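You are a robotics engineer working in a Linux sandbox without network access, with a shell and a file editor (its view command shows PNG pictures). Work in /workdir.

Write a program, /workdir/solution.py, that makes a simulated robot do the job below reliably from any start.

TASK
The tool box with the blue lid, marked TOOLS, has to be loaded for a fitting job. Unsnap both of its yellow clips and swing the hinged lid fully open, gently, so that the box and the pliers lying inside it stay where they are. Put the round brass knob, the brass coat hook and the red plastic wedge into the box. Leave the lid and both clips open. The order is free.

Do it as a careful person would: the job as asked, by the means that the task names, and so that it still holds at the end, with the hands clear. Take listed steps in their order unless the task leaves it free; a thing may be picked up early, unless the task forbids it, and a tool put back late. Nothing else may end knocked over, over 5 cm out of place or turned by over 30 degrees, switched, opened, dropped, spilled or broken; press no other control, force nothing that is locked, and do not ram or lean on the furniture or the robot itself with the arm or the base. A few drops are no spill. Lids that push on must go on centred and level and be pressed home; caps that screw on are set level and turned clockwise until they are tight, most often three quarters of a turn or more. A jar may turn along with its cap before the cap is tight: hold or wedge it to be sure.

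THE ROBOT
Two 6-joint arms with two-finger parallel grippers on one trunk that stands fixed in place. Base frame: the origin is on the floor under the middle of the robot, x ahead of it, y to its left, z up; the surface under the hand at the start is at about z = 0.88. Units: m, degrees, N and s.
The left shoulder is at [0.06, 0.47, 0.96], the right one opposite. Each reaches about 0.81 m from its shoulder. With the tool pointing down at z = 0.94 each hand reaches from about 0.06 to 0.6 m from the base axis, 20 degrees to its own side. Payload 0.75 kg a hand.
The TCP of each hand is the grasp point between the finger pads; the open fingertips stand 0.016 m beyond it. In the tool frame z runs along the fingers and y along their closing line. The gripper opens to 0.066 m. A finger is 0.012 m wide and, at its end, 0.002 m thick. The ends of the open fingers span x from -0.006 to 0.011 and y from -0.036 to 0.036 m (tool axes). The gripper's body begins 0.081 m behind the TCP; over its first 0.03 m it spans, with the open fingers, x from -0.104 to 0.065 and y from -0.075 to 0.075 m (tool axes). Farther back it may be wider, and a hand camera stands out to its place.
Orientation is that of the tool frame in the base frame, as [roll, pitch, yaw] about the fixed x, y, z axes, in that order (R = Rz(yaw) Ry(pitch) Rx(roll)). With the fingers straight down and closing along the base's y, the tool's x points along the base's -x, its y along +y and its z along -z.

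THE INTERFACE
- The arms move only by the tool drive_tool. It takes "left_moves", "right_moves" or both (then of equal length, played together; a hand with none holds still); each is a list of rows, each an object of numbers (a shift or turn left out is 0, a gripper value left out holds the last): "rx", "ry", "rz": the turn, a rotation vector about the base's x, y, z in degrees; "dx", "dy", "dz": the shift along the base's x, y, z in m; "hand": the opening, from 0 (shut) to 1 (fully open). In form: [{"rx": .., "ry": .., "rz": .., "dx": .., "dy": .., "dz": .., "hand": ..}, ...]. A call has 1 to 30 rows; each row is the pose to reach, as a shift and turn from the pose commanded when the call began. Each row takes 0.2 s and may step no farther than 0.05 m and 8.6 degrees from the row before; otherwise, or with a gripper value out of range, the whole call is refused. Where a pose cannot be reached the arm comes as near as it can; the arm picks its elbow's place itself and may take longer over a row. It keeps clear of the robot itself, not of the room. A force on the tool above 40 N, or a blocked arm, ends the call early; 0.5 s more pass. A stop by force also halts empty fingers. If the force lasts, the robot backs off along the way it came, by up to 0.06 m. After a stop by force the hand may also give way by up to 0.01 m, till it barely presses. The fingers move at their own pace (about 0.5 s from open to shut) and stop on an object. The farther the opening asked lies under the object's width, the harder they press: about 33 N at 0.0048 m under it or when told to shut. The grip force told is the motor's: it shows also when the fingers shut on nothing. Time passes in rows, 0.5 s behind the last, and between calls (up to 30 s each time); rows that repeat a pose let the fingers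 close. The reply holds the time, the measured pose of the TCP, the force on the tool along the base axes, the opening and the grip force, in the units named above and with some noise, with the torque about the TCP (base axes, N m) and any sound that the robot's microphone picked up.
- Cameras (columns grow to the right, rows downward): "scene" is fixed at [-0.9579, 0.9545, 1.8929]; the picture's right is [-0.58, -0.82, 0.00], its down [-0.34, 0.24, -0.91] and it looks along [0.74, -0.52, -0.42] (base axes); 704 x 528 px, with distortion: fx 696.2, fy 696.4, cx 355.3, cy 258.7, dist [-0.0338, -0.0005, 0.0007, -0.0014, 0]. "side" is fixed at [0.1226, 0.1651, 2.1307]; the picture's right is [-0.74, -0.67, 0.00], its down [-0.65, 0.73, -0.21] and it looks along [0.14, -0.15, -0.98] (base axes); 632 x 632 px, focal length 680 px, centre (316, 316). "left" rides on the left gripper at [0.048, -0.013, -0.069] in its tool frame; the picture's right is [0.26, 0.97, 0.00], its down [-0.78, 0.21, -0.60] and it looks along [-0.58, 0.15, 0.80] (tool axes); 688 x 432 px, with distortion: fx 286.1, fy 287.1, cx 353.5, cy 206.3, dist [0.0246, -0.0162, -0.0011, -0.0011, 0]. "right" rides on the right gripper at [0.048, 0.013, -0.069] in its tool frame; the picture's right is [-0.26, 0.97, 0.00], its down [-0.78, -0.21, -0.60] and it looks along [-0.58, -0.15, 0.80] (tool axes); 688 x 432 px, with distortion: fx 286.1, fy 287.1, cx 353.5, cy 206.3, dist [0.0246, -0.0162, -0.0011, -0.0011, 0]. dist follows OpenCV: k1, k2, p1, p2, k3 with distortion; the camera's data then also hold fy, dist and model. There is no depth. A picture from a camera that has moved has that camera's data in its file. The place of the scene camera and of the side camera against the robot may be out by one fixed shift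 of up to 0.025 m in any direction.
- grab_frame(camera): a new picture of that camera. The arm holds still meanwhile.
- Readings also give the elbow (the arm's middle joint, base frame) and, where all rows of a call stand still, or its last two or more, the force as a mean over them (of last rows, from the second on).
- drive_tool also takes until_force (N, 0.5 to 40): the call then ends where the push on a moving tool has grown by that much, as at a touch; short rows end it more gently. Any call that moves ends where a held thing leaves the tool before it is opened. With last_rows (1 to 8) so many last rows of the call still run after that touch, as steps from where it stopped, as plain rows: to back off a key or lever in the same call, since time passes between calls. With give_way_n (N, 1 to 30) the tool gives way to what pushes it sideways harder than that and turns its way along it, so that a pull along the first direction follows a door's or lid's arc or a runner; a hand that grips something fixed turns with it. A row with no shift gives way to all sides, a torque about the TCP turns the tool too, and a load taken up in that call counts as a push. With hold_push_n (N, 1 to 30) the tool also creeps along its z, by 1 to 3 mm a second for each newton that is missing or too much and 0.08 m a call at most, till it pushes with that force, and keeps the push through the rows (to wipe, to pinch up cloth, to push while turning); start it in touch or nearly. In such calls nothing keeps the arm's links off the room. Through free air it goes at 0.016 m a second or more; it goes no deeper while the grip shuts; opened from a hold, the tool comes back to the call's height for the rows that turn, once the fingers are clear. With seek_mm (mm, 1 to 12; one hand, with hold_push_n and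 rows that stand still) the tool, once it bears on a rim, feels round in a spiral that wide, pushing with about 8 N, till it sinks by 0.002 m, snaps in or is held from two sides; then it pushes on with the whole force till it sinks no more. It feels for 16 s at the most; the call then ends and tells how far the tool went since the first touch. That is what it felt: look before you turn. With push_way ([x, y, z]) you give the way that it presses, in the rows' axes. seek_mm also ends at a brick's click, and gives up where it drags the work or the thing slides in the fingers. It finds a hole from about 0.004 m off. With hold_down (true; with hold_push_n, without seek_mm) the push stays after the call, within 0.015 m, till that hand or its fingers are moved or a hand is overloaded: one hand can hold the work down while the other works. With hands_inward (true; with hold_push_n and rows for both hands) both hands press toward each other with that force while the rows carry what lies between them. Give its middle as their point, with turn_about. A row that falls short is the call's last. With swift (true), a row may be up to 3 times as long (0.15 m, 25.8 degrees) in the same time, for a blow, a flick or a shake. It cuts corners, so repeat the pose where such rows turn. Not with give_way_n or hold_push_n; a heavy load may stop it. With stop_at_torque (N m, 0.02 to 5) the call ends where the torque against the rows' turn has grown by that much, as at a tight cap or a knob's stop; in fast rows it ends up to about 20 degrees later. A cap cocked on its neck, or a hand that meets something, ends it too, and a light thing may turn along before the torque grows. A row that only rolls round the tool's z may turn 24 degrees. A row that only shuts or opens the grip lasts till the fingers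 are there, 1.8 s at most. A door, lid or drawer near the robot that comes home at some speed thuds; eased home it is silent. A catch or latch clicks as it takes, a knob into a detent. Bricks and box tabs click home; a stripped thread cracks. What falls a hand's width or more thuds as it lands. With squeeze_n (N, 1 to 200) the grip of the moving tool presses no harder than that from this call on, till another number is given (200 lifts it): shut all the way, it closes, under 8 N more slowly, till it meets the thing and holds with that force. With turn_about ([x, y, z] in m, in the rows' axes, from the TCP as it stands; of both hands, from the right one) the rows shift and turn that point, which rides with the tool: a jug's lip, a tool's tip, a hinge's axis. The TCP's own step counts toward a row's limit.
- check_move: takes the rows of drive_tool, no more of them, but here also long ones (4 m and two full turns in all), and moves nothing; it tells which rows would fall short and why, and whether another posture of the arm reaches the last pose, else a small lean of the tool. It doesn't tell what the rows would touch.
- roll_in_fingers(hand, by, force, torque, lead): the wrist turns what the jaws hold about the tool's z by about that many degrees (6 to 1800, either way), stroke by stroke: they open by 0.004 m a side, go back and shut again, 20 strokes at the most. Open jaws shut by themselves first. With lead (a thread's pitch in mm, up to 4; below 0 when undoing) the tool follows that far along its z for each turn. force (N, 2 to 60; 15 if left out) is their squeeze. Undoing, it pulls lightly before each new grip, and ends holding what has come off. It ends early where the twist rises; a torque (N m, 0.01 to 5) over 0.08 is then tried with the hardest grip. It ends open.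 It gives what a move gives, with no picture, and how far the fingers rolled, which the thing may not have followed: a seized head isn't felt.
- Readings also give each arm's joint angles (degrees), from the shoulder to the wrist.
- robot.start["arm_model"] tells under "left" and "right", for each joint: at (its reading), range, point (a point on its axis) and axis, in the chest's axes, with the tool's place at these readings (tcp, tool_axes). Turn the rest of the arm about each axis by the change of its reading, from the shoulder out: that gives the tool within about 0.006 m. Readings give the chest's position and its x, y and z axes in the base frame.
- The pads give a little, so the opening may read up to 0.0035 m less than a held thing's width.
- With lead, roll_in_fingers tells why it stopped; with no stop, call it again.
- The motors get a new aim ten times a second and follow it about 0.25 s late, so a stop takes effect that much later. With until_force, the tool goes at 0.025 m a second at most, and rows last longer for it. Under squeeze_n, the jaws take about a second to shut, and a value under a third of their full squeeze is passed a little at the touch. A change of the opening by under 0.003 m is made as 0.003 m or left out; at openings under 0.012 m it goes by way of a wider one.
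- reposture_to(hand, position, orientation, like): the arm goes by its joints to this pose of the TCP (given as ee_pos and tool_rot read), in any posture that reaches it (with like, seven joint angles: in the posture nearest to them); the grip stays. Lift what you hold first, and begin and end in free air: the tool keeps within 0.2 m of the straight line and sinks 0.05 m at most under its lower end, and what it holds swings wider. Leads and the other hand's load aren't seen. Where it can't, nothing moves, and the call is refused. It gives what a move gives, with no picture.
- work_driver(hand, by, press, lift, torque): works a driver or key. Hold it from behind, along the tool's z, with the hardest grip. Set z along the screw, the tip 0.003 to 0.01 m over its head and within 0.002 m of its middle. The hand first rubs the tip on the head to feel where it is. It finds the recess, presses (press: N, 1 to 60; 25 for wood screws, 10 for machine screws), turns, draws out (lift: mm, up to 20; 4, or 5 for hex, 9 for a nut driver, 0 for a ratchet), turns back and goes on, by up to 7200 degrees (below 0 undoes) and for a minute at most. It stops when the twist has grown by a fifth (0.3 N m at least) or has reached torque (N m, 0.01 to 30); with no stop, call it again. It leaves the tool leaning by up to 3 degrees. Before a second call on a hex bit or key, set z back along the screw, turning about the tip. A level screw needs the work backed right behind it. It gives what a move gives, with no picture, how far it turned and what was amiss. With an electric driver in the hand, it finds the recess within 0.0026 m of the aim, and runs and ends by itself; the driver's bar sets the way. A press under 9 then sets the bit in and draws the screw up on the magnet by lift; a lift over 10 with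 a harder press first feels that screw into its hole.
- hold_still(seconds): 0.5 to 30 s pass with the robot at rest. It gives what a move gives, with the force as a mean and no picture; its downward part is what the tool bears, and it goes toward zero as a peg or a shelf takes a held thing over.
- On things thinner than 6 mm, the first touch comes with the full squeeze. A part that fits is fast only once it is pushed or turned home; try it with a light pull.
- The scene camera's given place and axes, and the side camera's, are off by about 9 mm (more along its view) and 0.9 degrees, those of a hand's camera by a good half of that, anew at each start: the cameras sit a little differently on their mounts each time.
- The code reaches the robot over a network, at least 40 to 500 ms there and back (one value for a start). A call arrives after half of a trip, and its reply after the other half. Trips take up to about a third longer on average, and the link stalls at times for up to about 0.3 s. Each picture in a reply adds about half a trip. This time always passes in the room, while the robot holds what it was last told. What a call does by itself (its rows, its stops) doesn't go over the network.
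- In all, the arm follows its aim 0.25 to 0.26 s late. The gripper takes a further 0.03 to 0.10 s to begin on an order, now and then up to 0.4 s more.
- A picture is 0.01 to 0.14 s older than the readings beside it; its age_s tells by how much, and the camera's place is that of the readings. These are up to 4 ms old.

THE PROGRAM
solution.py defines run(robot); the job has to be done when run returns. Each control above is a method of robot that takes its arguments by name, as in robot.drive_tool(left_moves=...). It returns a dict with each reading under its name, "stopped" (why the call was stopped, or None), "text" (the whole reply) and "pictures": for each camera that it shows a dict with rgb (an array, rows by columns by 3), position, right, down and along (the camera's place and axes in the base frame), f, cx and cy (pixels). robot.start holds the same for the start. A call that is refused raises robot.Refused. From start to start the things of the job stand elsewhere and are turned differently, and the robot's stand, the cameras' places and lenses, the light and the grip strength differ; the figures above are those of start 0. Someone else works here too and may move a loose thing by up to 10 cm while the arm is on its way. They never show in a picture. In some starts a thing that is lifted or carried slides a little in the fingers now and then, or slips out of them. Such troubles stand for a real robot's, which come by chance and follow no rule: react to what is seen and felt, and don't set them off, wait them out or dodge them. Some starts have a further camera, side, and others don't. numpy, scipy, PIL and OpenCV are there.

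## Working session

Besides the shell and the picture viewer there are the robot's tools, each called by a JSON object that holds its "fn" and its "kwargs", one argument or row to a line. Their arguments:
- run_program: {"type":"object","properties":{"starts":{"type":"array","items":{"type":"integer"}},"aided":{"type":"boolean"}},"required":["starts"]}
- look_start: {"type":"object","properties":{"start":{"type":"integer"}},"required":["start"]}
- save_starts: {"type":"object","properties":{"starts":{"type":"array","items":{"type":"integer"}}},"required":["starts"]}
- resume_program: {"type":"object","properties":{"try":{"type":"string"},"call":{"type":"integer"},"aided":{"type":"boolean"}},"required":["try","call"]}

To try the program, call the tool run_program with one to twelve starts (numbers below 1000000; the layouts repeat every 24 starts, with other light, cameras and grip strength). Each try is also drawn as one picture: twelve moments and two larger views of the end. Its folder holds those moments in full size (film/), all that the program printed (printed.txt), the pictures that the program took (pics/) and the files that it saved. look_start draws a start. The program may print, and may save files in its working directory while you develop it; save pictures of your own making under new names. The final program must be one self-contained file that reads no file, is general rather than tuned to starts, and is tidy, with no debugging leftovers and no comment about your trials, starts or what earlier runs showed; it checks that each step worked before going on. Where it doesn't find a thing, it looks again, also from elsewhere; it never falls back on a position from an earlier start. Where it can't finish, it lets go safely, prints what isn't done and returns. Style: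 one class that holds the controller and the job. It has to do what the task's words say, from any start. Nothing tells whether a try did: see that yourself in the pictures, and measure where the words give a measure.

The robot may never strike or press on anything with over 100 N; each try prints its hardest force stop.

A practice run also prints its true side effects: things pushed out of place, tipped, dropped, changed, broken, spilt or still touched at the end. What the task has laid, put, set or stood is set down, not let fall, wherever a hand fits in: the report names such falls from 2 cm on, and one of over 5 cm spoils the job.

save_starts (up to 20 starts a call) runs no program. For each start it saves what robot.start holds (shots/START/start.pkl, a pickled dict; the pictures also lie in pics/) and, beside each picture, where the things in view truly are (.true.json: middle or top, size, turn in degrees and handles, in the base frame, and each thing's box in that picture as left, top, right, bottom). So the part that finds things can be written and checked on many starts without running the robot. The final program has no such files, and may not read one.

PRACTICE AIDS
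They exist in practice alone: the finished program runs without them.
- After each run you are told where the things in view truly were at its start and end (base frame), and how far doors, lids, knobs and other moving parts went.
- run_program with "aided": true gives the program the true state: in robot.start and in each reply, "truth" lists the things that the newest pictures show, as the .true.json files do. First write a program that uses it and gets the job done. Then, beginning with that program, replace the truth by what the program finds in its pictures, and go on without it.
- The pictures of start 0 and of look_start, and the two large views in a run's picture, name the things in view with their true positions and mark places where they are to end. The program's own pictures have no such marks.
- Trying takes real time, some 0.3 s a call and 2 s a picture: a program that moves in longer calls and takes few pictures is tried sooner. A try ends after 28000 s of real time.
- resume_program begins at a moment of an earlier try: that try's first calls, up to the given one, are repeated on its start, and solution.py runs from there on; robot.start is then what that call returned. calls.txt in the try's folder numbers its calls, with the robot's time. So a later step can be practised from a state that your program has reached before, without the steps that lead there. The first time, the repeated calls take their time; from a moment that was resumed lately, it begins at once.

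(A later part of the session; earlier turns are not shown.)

View /workdir/dev/m1.png

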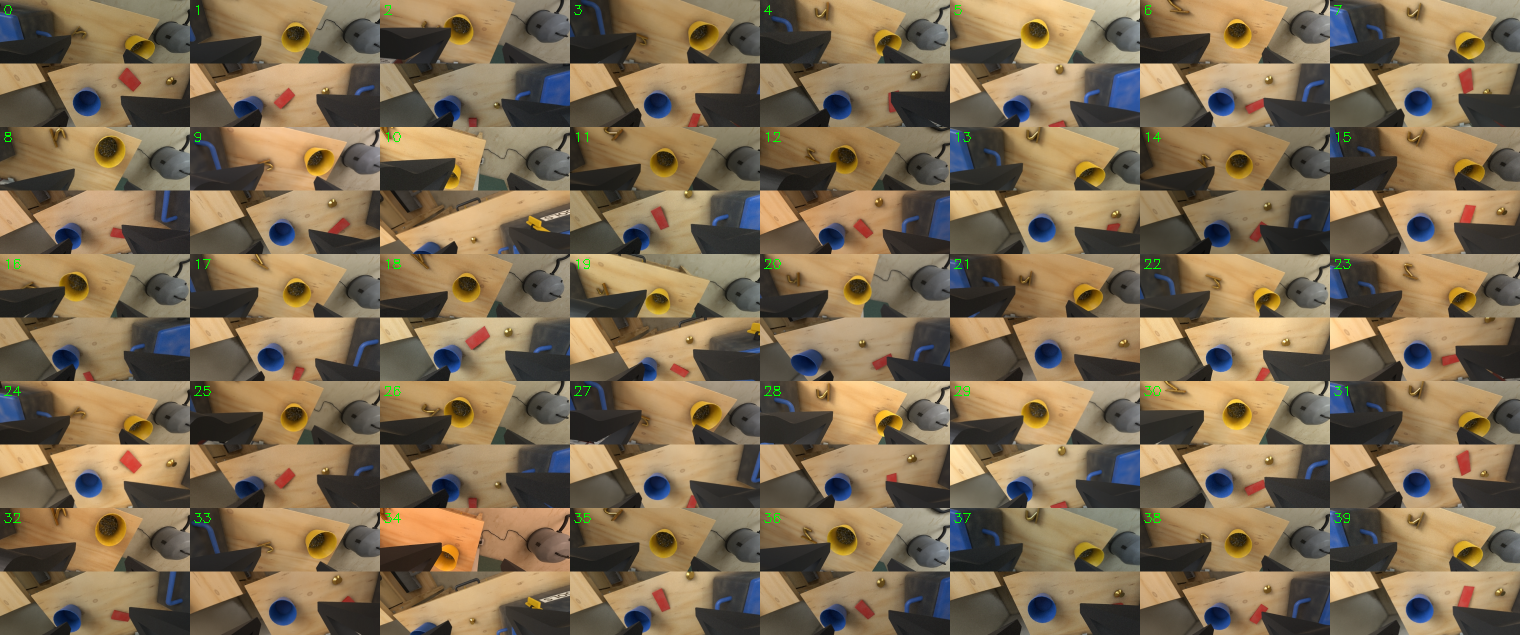

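{"fn": "run_program", "kwargs": {
  "starts": [34,37,20],
  "aided": true
}}

```text
start 34: the program ran to its end; ended at 175 s after 114 calls; force stops 0; side effects: none; picture: runs/011_start34/film.png
truly, at the start (base frame, m): tool box left latch middle [0.386, -0.08, 1.006], turned to 0.0 degrees (shut 0.0, open 90.0); tool box right latch middle [0.386, -0.32, 1.006], turned to 0.0 degrees (shut 0.0, open 90.0); tool box lid middle [0.503, -0.2, 1.048], turned to -0.0 degrees (shut 0.0, open 100.0); cabinet knob middle [0.441, -0.534, 0.892], turned -91.0 degrees; tool box middle [0.505, -0.2, 0.96], turned -90.0 degrees; coat hook middle [0.351, 0.111, 0.887], turned 25.0 degrees; levelling wedge middle [0.592, -0.609, 0.887], turned 78.0 degrees; screw cup middle [0.465, 0.36, 0.92], turned -90.0 degrees; tiny bed bolt middle [0.667, -0.353, 1.092], turned 86.0 degrees; parts cup middle [0.42, -0.76, 0.92], turned -90.0 degrees; small angle bracket drawer middle [0.717, -0.486, 1.1], slid to 0.0 (shut 0.0, open 0.111); tiny wire connector drawer middle [0.717, 0.374, 1.202], slid to 0.0 (shut 0.0, open 0.111); tiny metric fluted dowel drawer middle [0.717, 0.374, 1.1], slid to 0.0 (shut 0.0, open 0.111); small metric wall anchor drawer middle [0.717, -0.486, 1.034], slid to -0.0 (shut 0.0, open 0.111); large angle bracket drawer middle [0.717, -0.582, 1.1], slid to 0.0 (shut 0.0, open 0.111); large inch fluted dowel drawer middle [0.717, -0.344, 1.202], slid to -0.0 (shut 0.0, open 0.111)
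truly, at the end (base frame, m): tool box left latch middle [0.387, -0.073, 1.0], turned to 90.0 degrees (shut 0.0, open 90.0); tool box right latch middle [0.387, -0.325, 1.0], turned to 90.0 degrees (shut 0.0, open 90.0); tool box lid middle [0.617, -0.199, 1.146], turned to 89.4 degrees (shut 0.0, open 100.0); cabinet knob middle [0.441, -0.534, 0.892], turned -91.0 degrees; tool box middle [0.506, -0.199, 0.96], turned -90.0 degrees; coat hook middle [0.351, 0.111, 0.887], turned 25.0 degrees; levelling wedge middle [0.592, -0.609, 0.887], turned 78.0 degrees; screw cup middle [0.465, 0.36, 0.92], turned -90.0 degrees; tiny bed bolt middle [0.667, -0.353, 1.092], turned 86.0 degrees; parts cup middle [0.42, -0.76, 0.92], turned -90.0 degrees; small angle bracket drawer middle [0.717, -0.486, 1.1], slid to 0.0 (shut 0.0, open 0.111); tiny wire connector drawer middle [0.717, 0.374, 1.202], slid to 0.0 (shut 0.0, open 0.111); tiny metric fluted dowel drawer middle [0.717, 0.374, 1.1], slid to 0.0 (shut 0.0, open 0.111); small metric wall anchor drawer middle [0.717, -0.486, 1.034], slid to -0.0 (shut 0.0, open 0.111); large angle bracket drawer middle [0.717, -0.582, 1.1], slid to 0.0 (shut 0.0, open 0.111); large inch fluted dowel drawer middle [0.717, -0.344, 1.202], slid to -0.0 (shut 0.0, open 0.111)
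truly, parts that move: tool box left latch turns from 0 (shut) to 90 (open) degrees: 0 at the start, 0 to 90 on the way, 90 at the end; tool box right latch turns from 0 (shut) to 90 (open) degrees: 0 at the start, 0 to 90 on the way, 90 at the end; tool box lid turns from 0 (shut) to 100 (open) degrees: -0 at the start, -0 to 89.4 on the way, 89.4 at the end; small angle bracket drawer slides from 0 (shut) to 111 (open) mm: 0 at the start, 0 to 0 on the way, 0 at the end; tiny wire connector drawer slides from 0 (shut) to 111 (open) mm: 0 at the start, 0 to 0 on the way, 0 at the end; tiny metric fluted dowel drawer slides from 0 (shut) to 111 (open) mm: 0 at the start, 0 to 0 on the way, 0 at the end; small metric wall anchor drawer slides from 0 (shut) to 111 (open) mm: -0 at the start, -0 to -0 on the way, -0 at the end; large angle bracket drawer slides from 0 (shut) to 111 (open) mm: 0 at the start, 0 to 0 on the way, 0 at the end
1771078651116), 1), (-99, np.float64(0.021779999999999966), -1)] [[  68.   -7.  159. -110.   80.  -26.]
 [  68.   -7.  159. -110.   80.   74.]]
clip r t 111.8 p [ 0.3554 -0.3184  0.9996] F [-8.3, -7.8, 3.1] w 0.035
clip r t 112.8 p [ 0.3676 -0.3187  0.9996] F [-9.1, -8.1, 3.8] w 0.035 [ 0.367 -0.319  1.   ]
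clip r t 113.8 p [ 0.3684 -0.3181  0.9995] F [-10.1, -4.9, 1.8] w 0.0059
clip r t 115.7 p [ 0.3689 -0.3157  0.9996] F [-6.9, -1.5, 2.7] w 0.0059 [-0.12, 0.13, -0.26]
clip r t 118.1 p [ 0.3691 -0.3142  1.003 ] F [-1.3, 2.3, 7.0] w 0.0078 [-0.5, 0.43, -0.05]
clip r t 122.8 p [ 0.3072 -0.3176  1.0007] F [5.3, 8.4, -7.5] w 0.0655 [[0.505, -0.199], -90.0, 90.0, 90.0, -0.0]
[(-99, -0.019, 0, 1), (23, -0.019, 0, -1), (-99, -0.019, 10, 1), (8, -0.02, 10, -1), (-99, -0.02, 20, 1), (-6, -0.021, 20, -1), (-99, -0.021, 30, 1), (-99, -0.022, 30, -1), (-99, -0.022, 40, 1), (-99, -0.023, 40, -1)]
yaw 0.0 -1
lid r t 136.7 p [ 0.3775 -0.1989  1.0183] F [-4.2, -10.7, 2.9] w 0.0306 (np.float64(-0.0685663557814494), np.float64(0.21562270645240872))
lid r t 138.2 p [ 0.3773 -0.1992  1.0444] F [-1.0, 2.1, -13.7] w 0.0298 5 2.9 0.2167 
lid r t 139.4 p [ 0.3818 -0.1988  1.0724] F [-6.0, -1.2, -11.6] w 0.03 12 10.4 0.2166 
lid r t 140.6 p [ 0.3913 -0.1978  1.1004] F [-4.1, -1.7, -10.6] w 0.0302 20 18.3 0.2156 
lid r t 142.0 p [ 0.4094 -0.1974  1.1327] F [-3.8, 1.9, -12.0] w 0.03 30 28.1 0.2132 
lid r t 143.5 p [ 0.4319 -0.1976  1.1647] F [-7.2, -5.2, -9.6] w 0.03 40 38.7 0.2137 [[0.506, -0.199], -90.0, 90.0, 90.0, 38.8]
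lid r t 145.1 p [ 0.4588 -0.198   1.1915] F [-10.8, -11.5, -7.1] w 0.0302 50 48.9 0.2144 
lid r t 146.6 p [ 0.4904 -0.198   1.2129] F [-12.3, -10.8, -6.6] w 0.0302 60 59.1 0.2148 
lid r t 148.0 p [ 0.5244 -0.1986  1.2311] F [-14.3, -10.9, -7.8] w 0.0302 70 69.3 0.218 [[0.506, -0.199], -90.0, 90.0, 90.0, 69.6]
lid r t 149.3 p [ 0.558  -0.1989  1.2417] F [-14.9, -9.7, -7.9] w 0.0308 80 79.6 0.2203 
lid r t 150.2 p [ 0.5587 -0.1988  1.242 ] F [-6.2, -4.9, -3.9] w 0.0308 79.80052903024985 79.8 0.2205 
lid r t 151.2 p [ 0.5779 -0.1989  1.2446] F [-15.8, -10.1, -7.2] w 0.0306 85.80052903024985 85.6 0.2211 
lid r t 152.2 p [ 0.5914 -0.1988  1.2454] F [-16.5, -11.6, -7.4] w 0.0306 89.80052903024985 89.5 0.2213 [[0.506, -0.199], -90.0, 90.0, 90.0, 89.3]
lid r t 155.2 p [ 0.5332 -0.1955  1.2441] F [11.5, 10.7, 2.8] w 0.0655 [[0.506, -0.199], -90.0, 90.0, 90.0, 89.4]
[[0.506, -0.199], -90.0, 90.0, 90.0, 89.4] [('pliers', [0.498, -0.2, 0.893], [0.173, 0.04, 0.016], -90.0)]

start 37: the program ran to its end; ended at 182 s after 120 calls; force stops 0; side effects: none; picture: runs/011_start37/film.png
truly, at the start (base frame, m): tool box left latch middle [0.291, 0.207, 1.006], turned to 0.0 degrees (shut 0.0, open 90.0); tool box right latch middle [0.291, -0.033, 1.006], turned to 0.0 degrees (shut 0.0, open 90.0); tool box lid middle [0.408, 0.087, 1.048], turned to -0.0 degrees (shut 0.0, open 100.0); cabinet knob middle [0.397, -0.214, 0.892], turned -38.0 degrees; tool box middle [0.41, 0.087, 0.96], turned -90.0 degrees; coat hook middle [0.291, 0.394, 0.887], turned 178.0 degrees; levelling wedge middle [0.484, -0.212, 0.887], turned -2.0 degrees; parts cup middle [0.37, -0.51, 0.92], turned -90.0 degrees; screw cup middle [0.37, 0.647, 0.92], turned -90.0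 degrees; medium wire connector drawer middle [0.667, 0.432, 1.202], slid to 0.0 (shut 0.0, open 0.111); medium metric fluted dowel drawer middle [0.667, 0.432, 1.1], slid to -0.0 (shut 0.0, open 0.111); small metric wire connector drawer middle [0.667, -0.428, 1.1], slid to 0.0 (shut 0.0, open 0.111); small wire connector drawer middle [0.667, 0.528, 1.202], slid to 0.0 (shut 0.0, open 0.111); large metric wire connector drawer middle [0.667, -0.524, 1.1], slid to 0.0 (shut 0.0, open 0.111); small metric fluted dowel drawer middle [0.667, 0.528, 1.1], slid to 0.0 (shut 0.0, open 0.111); medium door bumper drawer middle [0.667, 0.432, 1.268], slid to 0.0 (shut 0.0, open 0.111)
truly, at the end (base frame, m): tool box left latch middle [0.291, 0.215, 1.0], turned to 90.0 degrees (shut 0.0, open 90.0); tool box right latch middle [0.29, -0.037, 1.0], turned to 90.0 degrees (shut 0.0, open 90.0); tool box lid middle [0.54, 0.088, 1.143], turned to 99.9 degrees (shut 0.0, open 100.0); cabinet knob middle [0.397, -0.214, 0.892], turned -38.0 degrees; tool box middle [0.409, 0.088, 0.96], turned -90.0 degrees; coat hook middle [0.291, 0.394, 0.887], turned 178.0 degrees; levelling wedge middle [0.484, -0.212, 0.887], turned -2.0 degrees; pliers middle [0.402, 0.087, 0.893], turned -90.0 degrees; parts cup middle [0.37, -0.51, 0.92], turned -90.0 degrees; screw cup middle [0.37, 0.647, 0.92], turned -90.0 degrees; medium wire connector drawer middle [0.667, 0.432, 1.202], slid to 0.0 (shut 0.0, open 0.111); small wire connector drawer middle [0.667, 0.528, 1.202], slid to 0.0 (shut 0.0, open 0.111); medium metric fluted dowel drawer middle [0.667, 0.432, 1.1], slid to -0.0 (shut 0.0, open 0.111); small metric fluted dowel drawer middle [0.667, 0.528, 1.1], slid to 0.0 (shut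 0.0, open 0.111); small metric wire connector drawer middle [0.667, -0.428, 1.1], slid to 0.0 (shut 0.0, open 0.111); large metric wire connector drawer middle [0.667, -0.524, 1.1], slid to 0.0 (shut 0.0, open 0.111)
truly, parts that move: tool box left latch turns from 0 (shut) to 90 (open) degrees: 0 at the start, 0 to 90 on the way, 90 at the end; tool box right latch turns from 0 (shut) to 90 (open) degrees: 0 at the start, 0 to 90 on the way, 90 at the end; tool box lid turns from 0 (shut) to 100 (open) degrees: -0 at the start, -0 to 99.9 on the way, 99.9 at the end; medium wire connector drawer slides from 0 (shut) to 111 (open) mm: 0 at the start, 0 to 0 on the way, 0 at the end; medium metric fluted dowel drawer slides from 0 (shut) to 111 (open) mm: -0 at the start, -0 to -0 on the way, -0 at the end; small metric wire connector drawer slides from 0 (shut) to 111 (open) mm: 0 at the start, 0 to 0 on the way, 0 at the end; small wire connector drawer slides from 0 (shut) to 111 (open) mm: 0 at the start, 0 to 0 on the way, 0 at the end; large metric wire connector drawer slides from 0 (shut) to 111 (open) mm: 0 at the start, 0 to 0 on the way, 0 at the end
[3.8, 8.9, 1.4] w 0.0661 [[0.409, 0.089], -90.0, 90.0, 0.0, -0.0]
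[(np.float64(26.585319250987048), np.float64(0.010871771078651227), 1), (-99, np.float64(0.021780000000000077), -1)] [[ 94.  31.  98. -87.  93. -51.]
 [ 94.  31.  98. -87.  93.  49.]]
clip r t 111.0 p [ 0.2573 -0.0324  0.9981] F [-1.3, 13.8, -6.5] w 0.035
clip r t 114.5 p [ 0.2696 -0.0315  1.    ] F [-1.2, 13.8, -6.1] w 0.035 [ 0.271 -0.031  1.   ]
clip r t 115.5 p [ 0.2698 -0.0313  1.    ] F [-0.1, 9.0, -0.8] w 0.0056
clip r t 117.3 p [ 0.2699 -0.0303  0.9995] F [-1.9, 13.8, -0.2] w 0.0059 [-0.11, -0.11, -0.44]
clip r t 119.7 p [ 0.2698 -0.0302  1.0015] F [-0.8, 5.7, 0.7] w 0.0073 [-0.61, 0.28, 0.38]
clip r t 123.6 p [ 0.2096 -0.0307  1.0041] F [2.4, -8.9, 2.3] w 0.0661 [[0.409, 0.088], -90.0, 90.0, 90.0, -0.0]
[(27, 0.012, 0, 1), (-99, 0.012, 0, -1), (28, 0.011, 10, 1), (-99, 0.011, 10, -1), (13, 0.01, 20, 1), (-99, 0.011, 20, -1), (-2, 0.009, 30, 1), (-10, 0.01, 30, -1), (-99, -0.001, 40, 1), (-99, -0.006, 40, -1)]
yaw -0.0 1
lid l t 140.2 p [0.281  0.0882 1.0177] F [-0.9, -10.0, -1.9] w 0.03 (np.float64(-0.07093048057804577), np.float64(0.21613261425066924))
lid l t 141.6 p [0.282  0.0879 1.0443] F [-0.8, 1.9, -11.7] w 0.0294 5 3.0 0.216 
lid l t 142.8 p [0.2862 0.0882 1.07  ] F [-3.3, 1.9, -11.9] w 0.0297 12 9.9 0.2157 
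lid l t 144.0 p [0.2957 0.0871 1.1002] F [-5.1, 3.5, -9.5] w 0.0297 20 18.3 0.2152 
lid l t 145.6 p [0.3128 0.0861 1.1332] F [-4.1, 0.3, -10.2] w 0.0297 30 28.2 0.214 
lid l t 147.1 p [0.3356 0.0857 1.1626] F [-3.4, 0.7, -10.8] w 0.0297 40 38.2 0.2126 [[0.409, 0.088], -90.0, 90.0, 90.0, 38.9]
lid l t 148.4 p [0.3624 0.0864 1.1911] F [-5.0, 10.4, -7.8] w 0.0297 50 48.7 0.2145 
lid l t 149.9 p [0.3934 0.0867 1.2128] F [-8.2, 14.7, -7.1] w 0.0297 60 58.8 0.2151 
lid l t 151.3 p [0.4281 0.0866 1.2308] F [-9.0, 15.0, -9.2] w 0.0297 70 69.2 0.2178 [[0.409, 0.088], -90.0, 90.0, 90.0, 69.7]
lid l t 152.7 p [0.4615 0.0867 1.2404] F [-10.5, 15.3, -9.7] w 0.0302 80 79.4 0.2192 
lid l t 153.9 p [0.4954 0.0865 1.2445] F [-12.1, 16.2, -8.7] w 0.0302 90 89.5 0.2204 
lid l t 154.9 p [0.5151 0.0871 1.2435] F [-13.4, 15.3, -8.3] w 0.03 96 95.3 0.2202 
lid l t 155.9 p [0.5286 0.0877 1.2417] F [-13.4, 16.6, -8.0] w 0.03 100 99.4 0.2199 [[0.409, 0.088], -90.0, 90.0, 90.0, 99.8]
lid l t 158.9 p [0.4694 0.0836 1.2394] F [9.4, -15.6, 4.1] w 0.0661 [[0.409, 0.088], -90.0, 90.0, 90.0, 99.9]
[[0.409, 0.088], -90.0, 90.0, 90.0, 99.9] [('pliers', [0.402, 0.087, 0.893], [0.173, 0.04, 0.016], -90.0)]

start 20: the program ran to its end; ended at 194 s after 119 calls; force stops 0; side effects: none; picture: runs/011_start20/film.png
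truly, at the start (base frame, m): tool box left latch middle [0.291, 0.038, 1.006], turned to 0.0 degrees (shut 0.0, open 90.0); tool box right latch middle [0.291, -0.202, 1.006], turned to 0.0 degrees (shut 0.0, open 90.0); tool box lid middle [0.408, -0.082, 1.048], turned to -0.0 degrees (shut 0.0, open 100.0); cabinet knob middle [0.348, -0.475, 0.892], turned -146.0 degrees; tool box middle [0.41, -0.082, 0.96], turned -90.0 degrees; coat hook middle [0.396, 0.209, 0.887], turned 168.0 degrees; levelling wedge middle [0.447, -0.393, 0.887], turned 111.0 degrees; screw cup middle [0.37, 0.478, 0.92], turned -90.0 degrees; parts cup middle [0.37, -0.71, 0.92], turned -90.0 degrees; tiny wire connector drawer middle [0.667, 0.424, 1.202], slid to 0.0 (shut 0.0, open 0.111); small angle bracket drawer middle [0.667, -0.436, 1.1], slid to 0.0 (shut 0.0, open 0.111); tiny metric fluted dowel drawer middle [0.667, 0.424, 1.1], slid to 0.0 (shut 0.0, open 0.111); large angle bracket drawer middle [0.667, -0.532, 1.1], slid to 0.0 (shut 0.0, open 0.111); tiny door bumper drawer middle [0.667, 0.424, 1.268], slid to 0.0 (shut 0.0, open 0.111); small metric wall anchor drawer middle [0.667, -0.436, 1.034], slid to -0.0 (shut 0.0, open 0.111); tiny loose tenon drawer middle [0.667, 0.424, 1.034], slid to 0.0 (shut 0.0, open 0.111)
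truly, at the end (base frame, m): tool box left latch middle [0.293, 0.046, 1.0], turned to 90.0 degrees (shut 0.0, open 90.0); tool box right latch middle [0.292, -0.206, 1.0], turned to 90.0 degrees (shut 0.0, open 90.0); tool box lid middle [0.542, -0.081, 1.143], turned to 100.0 degrees (shut 0.0, open 100.0); cabinet knob middle [0.348, -0.475, 0.892], turned -146.0 degrees; tool box middle [0.412, -0.08, 0.96], turned -90.0 degrees; coat hook middle [0.396, 0.209, 0.887], turned 168.0 degrees; levelling wedge middle [0.447, -0.393, 0.887], turned 111.0 degrees; pliers middle [0.404, -0.081, 0.893], turned -90.0 degrees; screw cup middle [0.37, 0.478, 0.92], turned -90.0 degrees; parts cup middle [0.37, -0.71, 0.92], turned -90.0 degrees; tiny wire connector drawer middle [0.667, 0.424, 1.202], slid to 0.0 (shut 0.0, open 0.111); small angle bracket drawer middle [0.667, -0.436, 1.1], slid to 0.0 (shut 0.0, open 0.111); tiny metric fluted dowel drawer middle [0.667, 0.424, 1.1], slid to 0.0 (shut 0.0, open 0.111); large angle bracket drawer middle [0.667, -0.532, 1.1], slid to 0.0 (shut 0.0, open 0.111); tiny door bumper drawer middle [0.667, 0.424, 1.268], slid to 0.0 (shut 0.0, open 0.111); small metric wall anchor drawer middle [0.667, -0.436, 1.034], slid to -0.0 (shut 0.0, open 0.111)
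truly, parts that move: tool box left latch turns from 0 (shut) to 90 (open) degrees: 0 at the start, 0 to 90 on the way, 90 at the end; tool box right latch turns from 0 (shut) to 90 (open) degrees: 0 at the start, 0 to 90 on the way, 90 at the end; tool box lid turns from 0 (shut) to 100 (open) degrees: -0 at the start, -0 to 100 on the way, 100 at the end; tiny wire connector drawer slides from 0 (shut) to 111 (open) mm: 0 at the start, 0 to 0 on the way, 0 at the end; small angle bracket drawer slides from 0 (shut) to 111 (open) mm: 0 at the start, 0 to 0 on the way, 0 at the end; tiny metric fluted dowel drawer slides from 0 (shut) to 111 (open) mm: 0 at the start, 0 to 0 on the way, 0 at the end; large angle bracket drawer slides from 0 (shut) to 111 (open) mm: 0 at the start, 0 to 0 on the way, 0 at the end; tiny door bumper drawer slides from 0 (shut) to 111 (open) mm: 0 at the start, 0 to 0 on the way, 0 at the end
 0.0, -0.0]
[(np.float64(21.664751648724337), np.float64(0.010871771078651227), 1), (-99, np.float64(0.02178000000000002), -1)] [[ 97.   8. 138. -84.  94. -34.]
 [ 97.   8. 138. -84.  94.  66.]]
clip r t 121.4 p [ 0.2605 -0.2046  0.999 ] F [-1.9, 7.9, -4.4] w 0.035
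clip r t 124.3 p [ 0.2727 -0.2016  1.    ] F [-2.3, -0.1, -9.2] w 0.035 [ 0.273 -0.203  1.   ]
clip r t 125.4 p [ 0.2732 -0.2013  1.0004] F [-0.5, 3.3, -2.5] w 0.0058
clip r t 127.4 p [ 0.2736 -0.201   1.0007] F [-1.2, 8.2, -2.3] w 0.0058 [-0.13, -0.04, -0.19]
clip r t 129.9 p [ 0.2736 -0.2012  1.0009] F [1.9, 2.8, 0.4] w 0.0078 [-0.43, 0.52, 0.25]
clip r t 134.0 p [ 0.2116 -0.2019  1.0019] F [3.2, -9.5, 1.7] w 0.0658 [[0.412, -0.08], -90.0, 90.0, 90.0, -0.0]
[(-99, 0.012, 0, 1), (27, 0.012, 0, -1), (-99, 0.011, 10, 1), (28, 0.011, 10, -1), (-99, 0.011, 20, 1), (14, 0.01, 20, -1), (-99, 0.01, 30, 1), (-1, 0.009, 30, -1), (-99, -0.006, 40, 1), (-99, -0.001, 40, -1)]
yaw 0.0 -1
lid r t 150.4 p [ 0.2833 -0.0804  1.019 ] F [-2.8, -9.5, 1.3] w 0.0298 (np.float64(-0.0642513542421455), np.float64(0.21674674869878138))
lid r t 151.9 p [ 0.2847 -0.0802  1.0432] F [-0.8, 0.2, -13.5] w 0.0292 5 2.7 0.2162 
lid r t 153.2 p [ 0.2897 -0.08    1.0715] F [-4.6, -3.0, -12.1] w 0.0292 12 10.3 0.2155 
lid r t 154.5 p [ 0.2977 -0.0798  1.0985] F [-5.2, -0.6, -11.0] w 0.0292 20 17.8 0.2155 
lid r t 156.0 p [ 0.3153 -0.0777  1.1306] F [-4.3, 0.4, -10.9] w 0.0294 30 27.5 0.2131 
lid r t 157.5 p [ 0.3392 -0.0754  1.1619] F [-3.4, 0.6, -10.1] w 0.0294 40 38.1 0.2117 [[0.412, -0.08], -90.0, 90.0, 90.0, 38.6]
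lid r t 159.1 p [ 0.3662 -0.0754  1.1873] F [-4.8, -6.3, -8.8] w 0.0294 50 48.2 0.211 
lid r t 160.6 p [ 0.3967 -0.0781  1.2133] F [-7.8, -14.8, -7.5] w 0.0294 60 59.0 0.2154 
lid r t 162.1 p [ 0.4304 -0.0789  1.2311] F [-11.0, -16.4, -8.4] w 0.0296 70 69.0 0.2183 [[0.412, -0.08], -90.0, 90.0, 90.0, 69.3]
lid r t 163.7 p [ 0.4644 -0.0791  1.241 ] F [-12.6, -15.5, -9.1] w 0.0298 80 79.4 0.2197 
lid r t 165.0 p [ 0.4992 -0.0791  1.2444] F [-14.0, -16.0, -8.8] w 0.0298 90 89.8 0.2203 
lid r t 166.1 p [ 0.5188 -0.0798  1.2441] F [-14.0, -16.4, -9.1] w 0.0298 96 95.6 0.2207 
lid r t 167.2 p [ 0.5329 -0.0801  1.2427] F [-15.3, -17.2, -9.3] w 0.0298 100 99.7 0.221 [[0.412, -0.08], -90.0, 90.0, 90.0, 99.8]
lid r t 170.5 p [ 0.4726 -0.0755  1.2405] F [9.1, 11.7, 1.5] w 0.0658 [[0.412, -0.08], -90.0, 90.0, 90.0, 100.0]
[[0.412, -0.08], -90.0, 90.0, 90.0, 100.0] [('pliers', [0.404, -0.081, 0.893], [0.173, 0.04, 0.016], -90.0)]
```

```bash
cd /workdir && ls . src dev runs && cat src/a_head.py
```

```text
.:
dev
pics
runs
shots
solution.py
src
start0

dev:
004_start1.sfm
004_start4.sfm
align.py
c1.png
c2.png
c3.png
close1.py
crop.py
err.py
errfit.py
exp1.py
fisher.py
fm.py
fric.py
fric2.py
geo1.py
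kin.py
lib0.py
lib1.py
m1.png
m2.png
mont.py
off.py
ortho.py
rec.py
sfm.py
snaps.py
summ.py
t1.py
t2.py
t3.py

runs:
003_start1
004_start1
004_start4
005_start4
006_start4
007_start4
008_start10
009_start4
010_start10
010_start8
011_start20
011_start34
011_start37

src:
a_head.py
b_arm.py
c_cal.py
"""Opens the tool box with the blue lid and sets the knob, the coat hook and the wedge into it.

Lengths are in metres and angles in radians, in the robot's base frame. The box's own frame has
its origin on the bench under its middle, x toward the hinge and y along the hinge.
"""
import itertools

import cv2
import numpy as np
from scipy.sparse.csgraph import dijkstra
from scipy.spatial.transform import Rotation

DEG = np.pi / 180
X, Y, Z = np.eye(3)
HANDS = ("left", "right")
BENCH = 0.88

# The arms. A posture is six joint angles, counted the same way round on both arms.
UPPER_ARM = np.array([0.06, 0.0, 0.3])
FOREARM, WRIST_TO_TCP, TIP, FULL_OPENING = 0.3, 0.1997, 0.016, 0.066
WRIST_TO_TOOL = np.array([Z, Y, -X])
LOWEST = np.array([-170, -98, 16, -165, 14, -168]) * DEG
HIGHEST = np.array([170, 66, 160, 165, 120, 168]) * DEG
MIRROR = {"left": np.ones(6), "right": np.array([-1, 1, 1, -1, 1, -1])}
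REST = np.array([0, -19, 91, 0, 109, 0]) * DEG
SURVEY = np.array([
    [90, -60, 130, -75, 90, -90], [40, -25, 85, -60, 110, -95], [10, -15, 65, -60, 110, -60],
    [-25, -20, 105, -70, 35, -75], [-55, -20, 105, 5, 30, -65], [-65, 0, 85, 55, 80, -95],
    [-60, 0, 50, 15, 95, -60], [-55, -30, 100, 30, 90, 10], [-85, -10, 100, 85, 90, 90]]) * DEG
# What a joint trails its order by: against the way that it turns, and by the arm's weight.
FRICTION = np.array([0.2, 0.65, 0.4, 0.25, 0.05, 0.1]) * DEG
SAG, SAG_BY_REACH = np.array([0, 0, -0.3, 0, 0, 0]) * DEG, np.array([0, -1.6, 0, 0, 0, 0]) * DEG
# Likely size of an arm's errors: six joint zeros, then the shift and turn of its camera's mount.
ERROR_SPREAD = np.r_[np.array([0.6, 0.6, 0.6, 2.5, 2.5, 2.5]) * DEG, [0.006] * 3, [0.6 * DEG] * 3]
# The gripper as spheres (x, y, z, radius) in the tool frame; a finger's y counts from its pad.
FINGER = np.array([[x, 0.001 + 0.22 * back, TIP - back, 0.001 + 0.22 * back]
                   for back in (0.001, 0.008, 0.016, 0.027, 0.04, 0.058, 0.078) for x in (-0.005, 0.007)])
PALM = np.array([[x, y, -0.096, 0.016] for x in (-0.01, 0.01) for y in np.linspace(-0.06, 0.06, 7)]
                + [[0.046, y, -0.078, 0.019] for y in (-0.014, 0.014)] + [[0.03, 0, -0.098, 0.022]]
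                + [[-0.083, y, -0.106, 0.026] for y in (-0.008, 0.008)] + [[-0.05, 0, -0.112, 0.026]]
                + [[0, 0, z, 0.036] for z in (-0.125, -0.15, -0.175)])

# The tool box.
HALF_DEPTH, HALF_LENGTH, HEIGHT, WALL = 0.1, 0.1925, 0.16, 0.005
HINGE = np.array([0.104, 0.0, HEIGHT])
LID_RADIUS, LID_THICKNESS, LID_OPEN = 0.208, 0.016, 100 * DEG
TAB_RADIUS, TAB_STEP = 0.229, 0.009
CLIP_PIVOT, CLIP_OPEN, FIN_FRONT = np.array([-0.116, 0.12, 0.12]), 90 * DEG, -0.139


def unit(vector):
    return vector / np.linalg.norm(vector, axis=-1, keepdims=True)


def turn(axis, angle):
    """Rotation matrices about the x (0), y (1) or z (2) axis."""
    i, j = (axis + 1) % 3, (axis + 2) % 3
    matrix = np.zeros(np.shape(angle) + (3, 3))
    matrix[..., axis, axis] = 1
    matrix[..., i, i] = matrix[..., j, j] = np.cos(angle)
    matrix[..., j, i], matrix[..., i, j] = np.sin(angle), -np.sin(angle)
    return matrix


def frame(z, x):
    """The axes with z as given and x as near as can be to the given one."""
    z = unit(z)
    y = unit(np.cross(z, x))
    return np.stack([np.cross(y, z), y, z], axis=-1)


def flip(matrix):
    return np.swapaxes(matrix, -1, -2)


def apply(matrix, vector):
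    return (matrix @ np.asarray(vector)[..., None])[..., 0]


def grid(*ranges):
    return np.array(list(itertools.product(*ranges)), float)


def block(low, high, origin=np.zeros(3), axes=np.eye(3)):
    """A cuboid (middle, axes, half sizes) from two corners given in some frame."""
    low, high = np.array(low, float), np.array(high, float)
    return origin + axes @ (low + high) / 2, axes, abs(high - low) / 2


def distance_to(blocks, points):
    """The signed distance from each point to the nearest of the cuboids."""
    nearest = np.full(points.shape[:-1], np.inf)
    for middle, axes, half in blocks:
        x, y, z = np.moveaxis(abs((points - middle) @ axes) - half, -1, 0)
        outside = np.sqrt(np.maximum(x, 0) ** 2 + np.maximum(y, 0) ** 2 + np.maximum(z, 0) ** 2)
        nearest = np.minimum(nearest, outside + np.minimum(np.maximum(np.maximum(x, y), z), 0))
    return nearest
```

```bash
cd /workdir && cat src/b_arm.py
```

```text
class ToolBoxJob:
    """The controller and the job. A step that cannot be carried out raises RuntimeError."""

    def __init__(self, robot):
        self.robot = robot
        self.state = robot.start
        self.random = np.random.default_rng(0)
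        chest = np.array(self.state["chest position"])
        self.shoulder = {hand: chest + self.state["arm_model"][hand]["point"][1] for hand in HANDS}
        self.error = {hand: np.zeros(12) for hand in HANDS}
        self.aim = {hand: self.motors(hand) for hand in HANDS}
        self.target = dict(self.aim)
        self.lean = {hand: np.zeros(6) for hand in HANDS}
        self.trim = {hand: np.zeros(6) for hand in HANDS}
        self.load = {hand: np.zeros((0, 4)) for hand in HANDS}
        self.wall = None
        self.box = None
        self.lid = 0.0
        self.clips = {1: 0.0, -1: 0.0}
        self.cups = []
        self.found = {}
        self.contents = []

    # ---------------------------------------------------------------- kinematics

    def forward(self, hand, posture):
        """TCP, tool axes, elbow and wrist for one posture or an array of them."""
        q = np.moveaxis(posture, -1, 0)
        upper = turn(2, q[0]) @ turn(1, q[1])
        fore = upper @ turn(1, q[2] - np.pi / 2)
        axes = fore @ turn(0, q[3]) @ turn(1, q[4]) @ turn(0, q[5]) @ WRIST_TO_TOOL
        elbow = self.shoulder[hand] + upper @ UPPER_ARM
        wrist = elbow + FOREARM * fore[..., 0]
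        return wrist + WRIST_TO_TCP * axes[..., 2], axes, elbow, wrist

    def inverse(self, hand, tcp, axes):
        """The postures for tool poses; for a pose out of reach the arm is left stretched."""
        x, y, z = np.moveaxis(tcp - WRIST_TO_TCP * axes[..., 2] - self.shoulder[hand], -1, 0)
        out, upper = np.hypot(x, y), np.linalg.norm(UPPER_ARM)
        span = np.hypot(out, z)
        bend = np.arccos(np.clip((upper ** 2 + span ** 2 - FOREARM ** 2) / (2 * upper * span), -1, 1))
        swing, lift = np.arctan2(y, x), np.arctan2(out, z) - bend - np.arctan2(UPPER_ARM[0], UPPER_ARM[2])
        elbow = turn(1, lift) @ UPPER_ARM
        pitch = np.arctan2(elbow[..., 2] - z, out - elbow[..., 0])
        m = flip(turn(2, swing) @ turn(1, pitch)) @ axes @ WRIST_TO_TOOL.T
        return np.stack([swing, lift, pitch - lift + np.pi / 2, np.arctan2(m[..., 1, 0], -m[..., 2, 0]),
                         np.arccos(np.clip(m[..., 0, 0], -1, 1)), np.arctan2(m[..., 0, 1], m[..., 0, 2])], -1)

    @staticmethod
    def slack(posture):
        """How far postures keep from the joint limits and from folding the hand onto the forearm."""
        limits = np.minimum(posture - LOWEST, HIGHEST - posture).min(-1)
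        return np.minimum(limits, np.maximum(140 * DEG - abs(posture[..., 5]), 90 * DEG - posture[..., 4]))

    def motors(self, hand):
        axes = Rotation.from_euler("xyz", self.state[hand + "_tool_rot"], degrees=True).as_matrix()
        return self.inverse(hand, np.array(self.state[hand + "_ee_pos"]), axes)

    def posture(self, hand):
        return self.motors(hand) + self.error[hand][:6]

    def pose(self, hand):
        return self.forward(hand, self.posture(hand))[:2]

    def width(self, hand):
        return self.state[hand + "_width"]

    # ---------------------------------------------------------------- room to move

    def box_frame(self, box=None):
        x, y, yaw = self.box if box is None else box
        return np.array([x, y, BENCH]), turn(2, yaw)

    def lid_frame(self, angle, box=None):
        origin, axes = self.box_frame(box)
        return origin + axes @ HINGE, axes @ turn(1, angle)

    def box_blocks(self, lid=True, clips=True):
        place = self.box_frame()
        blocks = []
        for side in (1, -1):
            blocks += [
                block([side * (HALF_DEPTH - WALL), -HALF_LENGTH, 0], [side * HALF_DEPTH, HALF_LENGTH, HEIGHT], *place),
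                block([-HALF_DEPTH, side * (HALF_LENGTH - WALL), 0], [HALF_DEPTH, side * HALF_LENGTH, HEIGHT], *place),
                block([-0.055, side * HALF_LENGTH, 0.105], [0.055, side * 0.246, 0.119], *place)]
            if clips:
                top, outer = (0.13, 0.178) if self.clips[side] > 75 * DEG else (0.178, 0.178)
                blocks.append(block([FIN_FRONT, side * 0.085, 0.085], [-HALF_DEPTH, side * outer, top], *place))
        if lid:
            place = self.lid_frame(self.lid)
            blocks += [block([-LID_RADIUS, -0.196, 0], [0, 0.196, LID_THICKNESS], *place),
                       block([-TAB_RADIUS, -0.04, TAB_STEP], [-LID_RADIUS, 0.04, LID_THICKNESS], *place)]
        return blocks

    def room_blocks(self, without=None):
        """The drawer fronts, the robot's own stand and whatever is on the bench beside the box."""
        blocks = [block([self.wall, -2, 0], [2, 2, 2]), block([-0.3, -0.04, 0], [-0.08, 0.04, 2])]
        blocks += [block([-0.14, -0.09, -0.2], [0.08, 0.09, 0.02], self.shoulder[hand]) for hand in HANDS]
        for x, y in self.cups:
            blocks += [block([-0.05, -0.029, 0], [0.05, 0.029, 0.08], np.array([x, y, BENCH]), turn(2, angle * DEG))
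                       for angle in (0, 60, 120)]
        return blocks + [self.outline(name) for name in self.found if name != without]

    def clearance(self, hand, postures, blocks, opening=FULL_OPENING, load=None, tips_down=False):
        """The least gap to the blocks and the bench in each posture; tips_down lets the tips touch the bench."""
        finger = FINGER + [0, opening / 2, 0, 0]
        spheres = np.vstack([PALM, finger, finger * [1, -1, 1, 1], self.load[hand] if load is None else load])
        tcp, axes, elbow, wrist = self.forward(hand, postures)
        forearm = wrist[:, None] + (elbow - wrist)[:, None] * np.linspace(0, 1, 7)[:, None]
        centres = np.concatenate([forearm, tcp[:, None] + spheres[:, :3] @ flip(axes)], axis=1)
        radii = np.r_[np.full(7, 0.04), spheres[:, 3]]
        height = (centres[..., 2] - radii - BENCH)[:, :7 + len(PALM) if tips_down else None]
        return np.minimum((distance_to(blocks, centres) - radii).min(1), height.min(1))

    def route(self, hand, goal):
        """Postures that lead from the present one to the goal, well clear of everything."""
        blocks, start = self.room_blocks() + self.box_blocks(), self.posture(hand)
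        ends = np.array([start, goal])
        end_gaps, end_slack = self.clearance(hand, ends, blocks, self.width(hand)), min(self.slack(ends).min(), 0)
        end_tcps, end_axes = self.forward(hand, ends)[:2]

        def free(a, b):
            path = np.linspace(a, b, 3 + int(abs(b - a).max() / (2 * DEG)))
            away = np.linalg.norm(self.forward(hand, path)[0][:, None] - end_tcps, axis=2)
            needed = np.minimum((end_gaps - 0.25 * abs(end_gaps) - 0.002 + 0.2 * away).min(1), 0.035)
            return (self.slack(path).min() >= end_slack - 1e-6
                    and (self.clearance(hand, path, blocks, self.width(hand)) >= needed).all())

        if free(start, goal):
            return [goal]
        shifts = grid((0, -0.04, -0.09), (0,), (0, 0.05, 0.1, 0.16, 0.22))[1:, None]
        raised = self.inverse(hand, end_tcps + shifts, end_axes).reshape(-1, 6)
        for spread in (15 * DEG, 30 * DEG):
            strewn = start + (goal - start) * self.random.random((250, 1)) + self.random.normal(0, spread, (250, 6))
            nodes = np.vstack([raised, REST, strewn])
            nodes = nodes[(self.slack(nodes) > 0) & (self.clearance(hand, nodes, blocks, self.width(hand)) > 0.02)]
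            nodes = np.vstack([ends, nodes[:70]])
            cost = 0.3 + np.linalg.norm((nodes[:, None] - nodes) * [2, 2, 2, 1, 1, 0.5], axis=2)
            checked = {}
            while True:
                before = dijkstra(cost, indices=1, return_predecessors=True)[1]
                if before[0] < 0:
                    break
                chain = [0]
                while chain[-1] != 1:
                    chain.append(before[chain[-1]])
                for i, j in zip(chain, chain[1:]):
                    if (i, j) not in checked:
                        checked[i, j] = checked[j, i] = free(nodes[i], nodes[j])
                    if not checked[i, j]:
                        cost[i, j] = cost[j, i] = 0
                        break
                else:
                    return list(nodes[chain[1:]])
        raise RuntimeError(f"the {hand} arm has no free way")

    # ---------------------------------------------------------------- moving

    def orders(self, hand, path):
        """Motor postures that bring the soft, sticky joints along a path, in twenty steps to each leg."""
        legs = zip([self.target[hand], *path], path)
        postures = np.vstack([self.target[hand]] + [np.linspace(a, b, 21)[1:] for a, b in legs])
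        leans = [self.lean[hand]]
        for change in np.diff(postures, axis=0):
            leans.append(np.clip(leans[-1] + change / (0.15 * DEG), -1, 1))
        reach = np.linalg.norm((self.forward(hand, postures)[3] - self.shoulder[hand])[:, :2], axis=1)
        motors = postures - self.error[hand][:6] + FRICTION * leans + SAG + reach[:, None] * SAG_BY_REACH
        self.target[hand], self.lean[hand] = postures[-1], leans[-1]
        return np.vstack([self.aim[hand], motors[1:]])

    def drive(self, paths, opening=None, step=0.035):
        """Moves one hand or both through postures; tells whether that ran to its end."""
        orders, effort = {hand: self.orders(hand, path) for hand, path in paths.items()}, 1e-6
        for hand, motors in orders.items():
            tcp, axes = self.forward(hand, motors)[:2]
            turned = Rotation.from_matrix(axes[1:] @ flip(axes[:-1])).magnitude()
            effort = np.maximum(effort, np.max([np.linalg.norm(np.diff(tcp, axis=0), axis=1) / step, turned / (7 * DEG),
                                                abs(np.diff(motors, axis=0)).max(1) / (9 * DEG)], axis=0))
        clock = np.r_[0, np.cumsum(effort)]
        ticks = np.linspace(0, clock[-1], int(np.ceil(clock[-1])) + 1)[1:]
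        grip = {} if opening is None else {"hand": float(np.clip(opening / FULL_OPENING, 0, 1))}
        for part in np.array_split(ticks, int(np.ceil(len(ticks) / 25))):
            moves = {}
            for hand, motors in orders.items():
                rows = np.stack([np.interp(part, clock, joint) for joint in motors.T], axis=1)
                tcp, axes = self.forward(hand, np.vstack([self.aim[hand], rows]))[:2]
                values = np.c_[tcp - tcp[0], Rotation.from_matrix(axes @ axes[0].T).as_rotvec(degrees=True)][1:]
                moves[hand + "_moves"] = [dict(zip(("dx", "dy", "dz", "rx", "ry", "rz"), row), **grip)
                                          for row in values.tolist()]
                self.aim[hand] = rows[-1]
            self.state = self.robot.drive_tool(**moves)
            if self.state["stopped"]:
                for hand in paths:
                    self.aim[hand], self.target[hand] = self.motors(hand), self.posture(hand)
                return False
        return True

    def grip(self, hand, opening):
        self.drive({hand: [self.target[hand]]}, opening)
        return self.width(hand)

    def travel(self, hand, goal, step=0.035):
        self.trim[hand] = np.zeros(6)
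        if not self.drive({hand: self.route(hand, goal)}, step=step):
            raise RuntimeError(f"the {hand} arm was stopped: {self.state['stopped']}")

    def settle(self, hand, tcp, axes, within=0.0015):
        """Takes up what the soft joints have left between the tool and a pose in free air."""
        goal = self.inverse(hand, tcp, axes)
        for _ in range(3):
            if np.linalg.norm(self.pose(hand)[0] - tcp) < within:
                break
            self.trim[hand] = np.clip(self.target[hand] - self.posture(hand), -2.5 * DEG, 2.5 * DEG)
            self.drive({hand: [goal + self.trim[hand]]})

    def slide(self, hand, tcp, axes, step=0.012):
        """Moves the tool along a straight line."""
        start, start_axes = self.forward(hand, self.target[hand] - self.trim[hand])[:2]
        share = np.linspace(0, 1, 7)[1:, None]
        between = Rotation.from_rotvec(share * Rotation.from_matrix(axes @ start_axes.T).as_rotvec()).as_matrix()
        path = self.inverse(hand, start + share * (tcp - start), between @ start_axes)
        return self.drive({hand: path + self.trim[hand]}, step=step)
```

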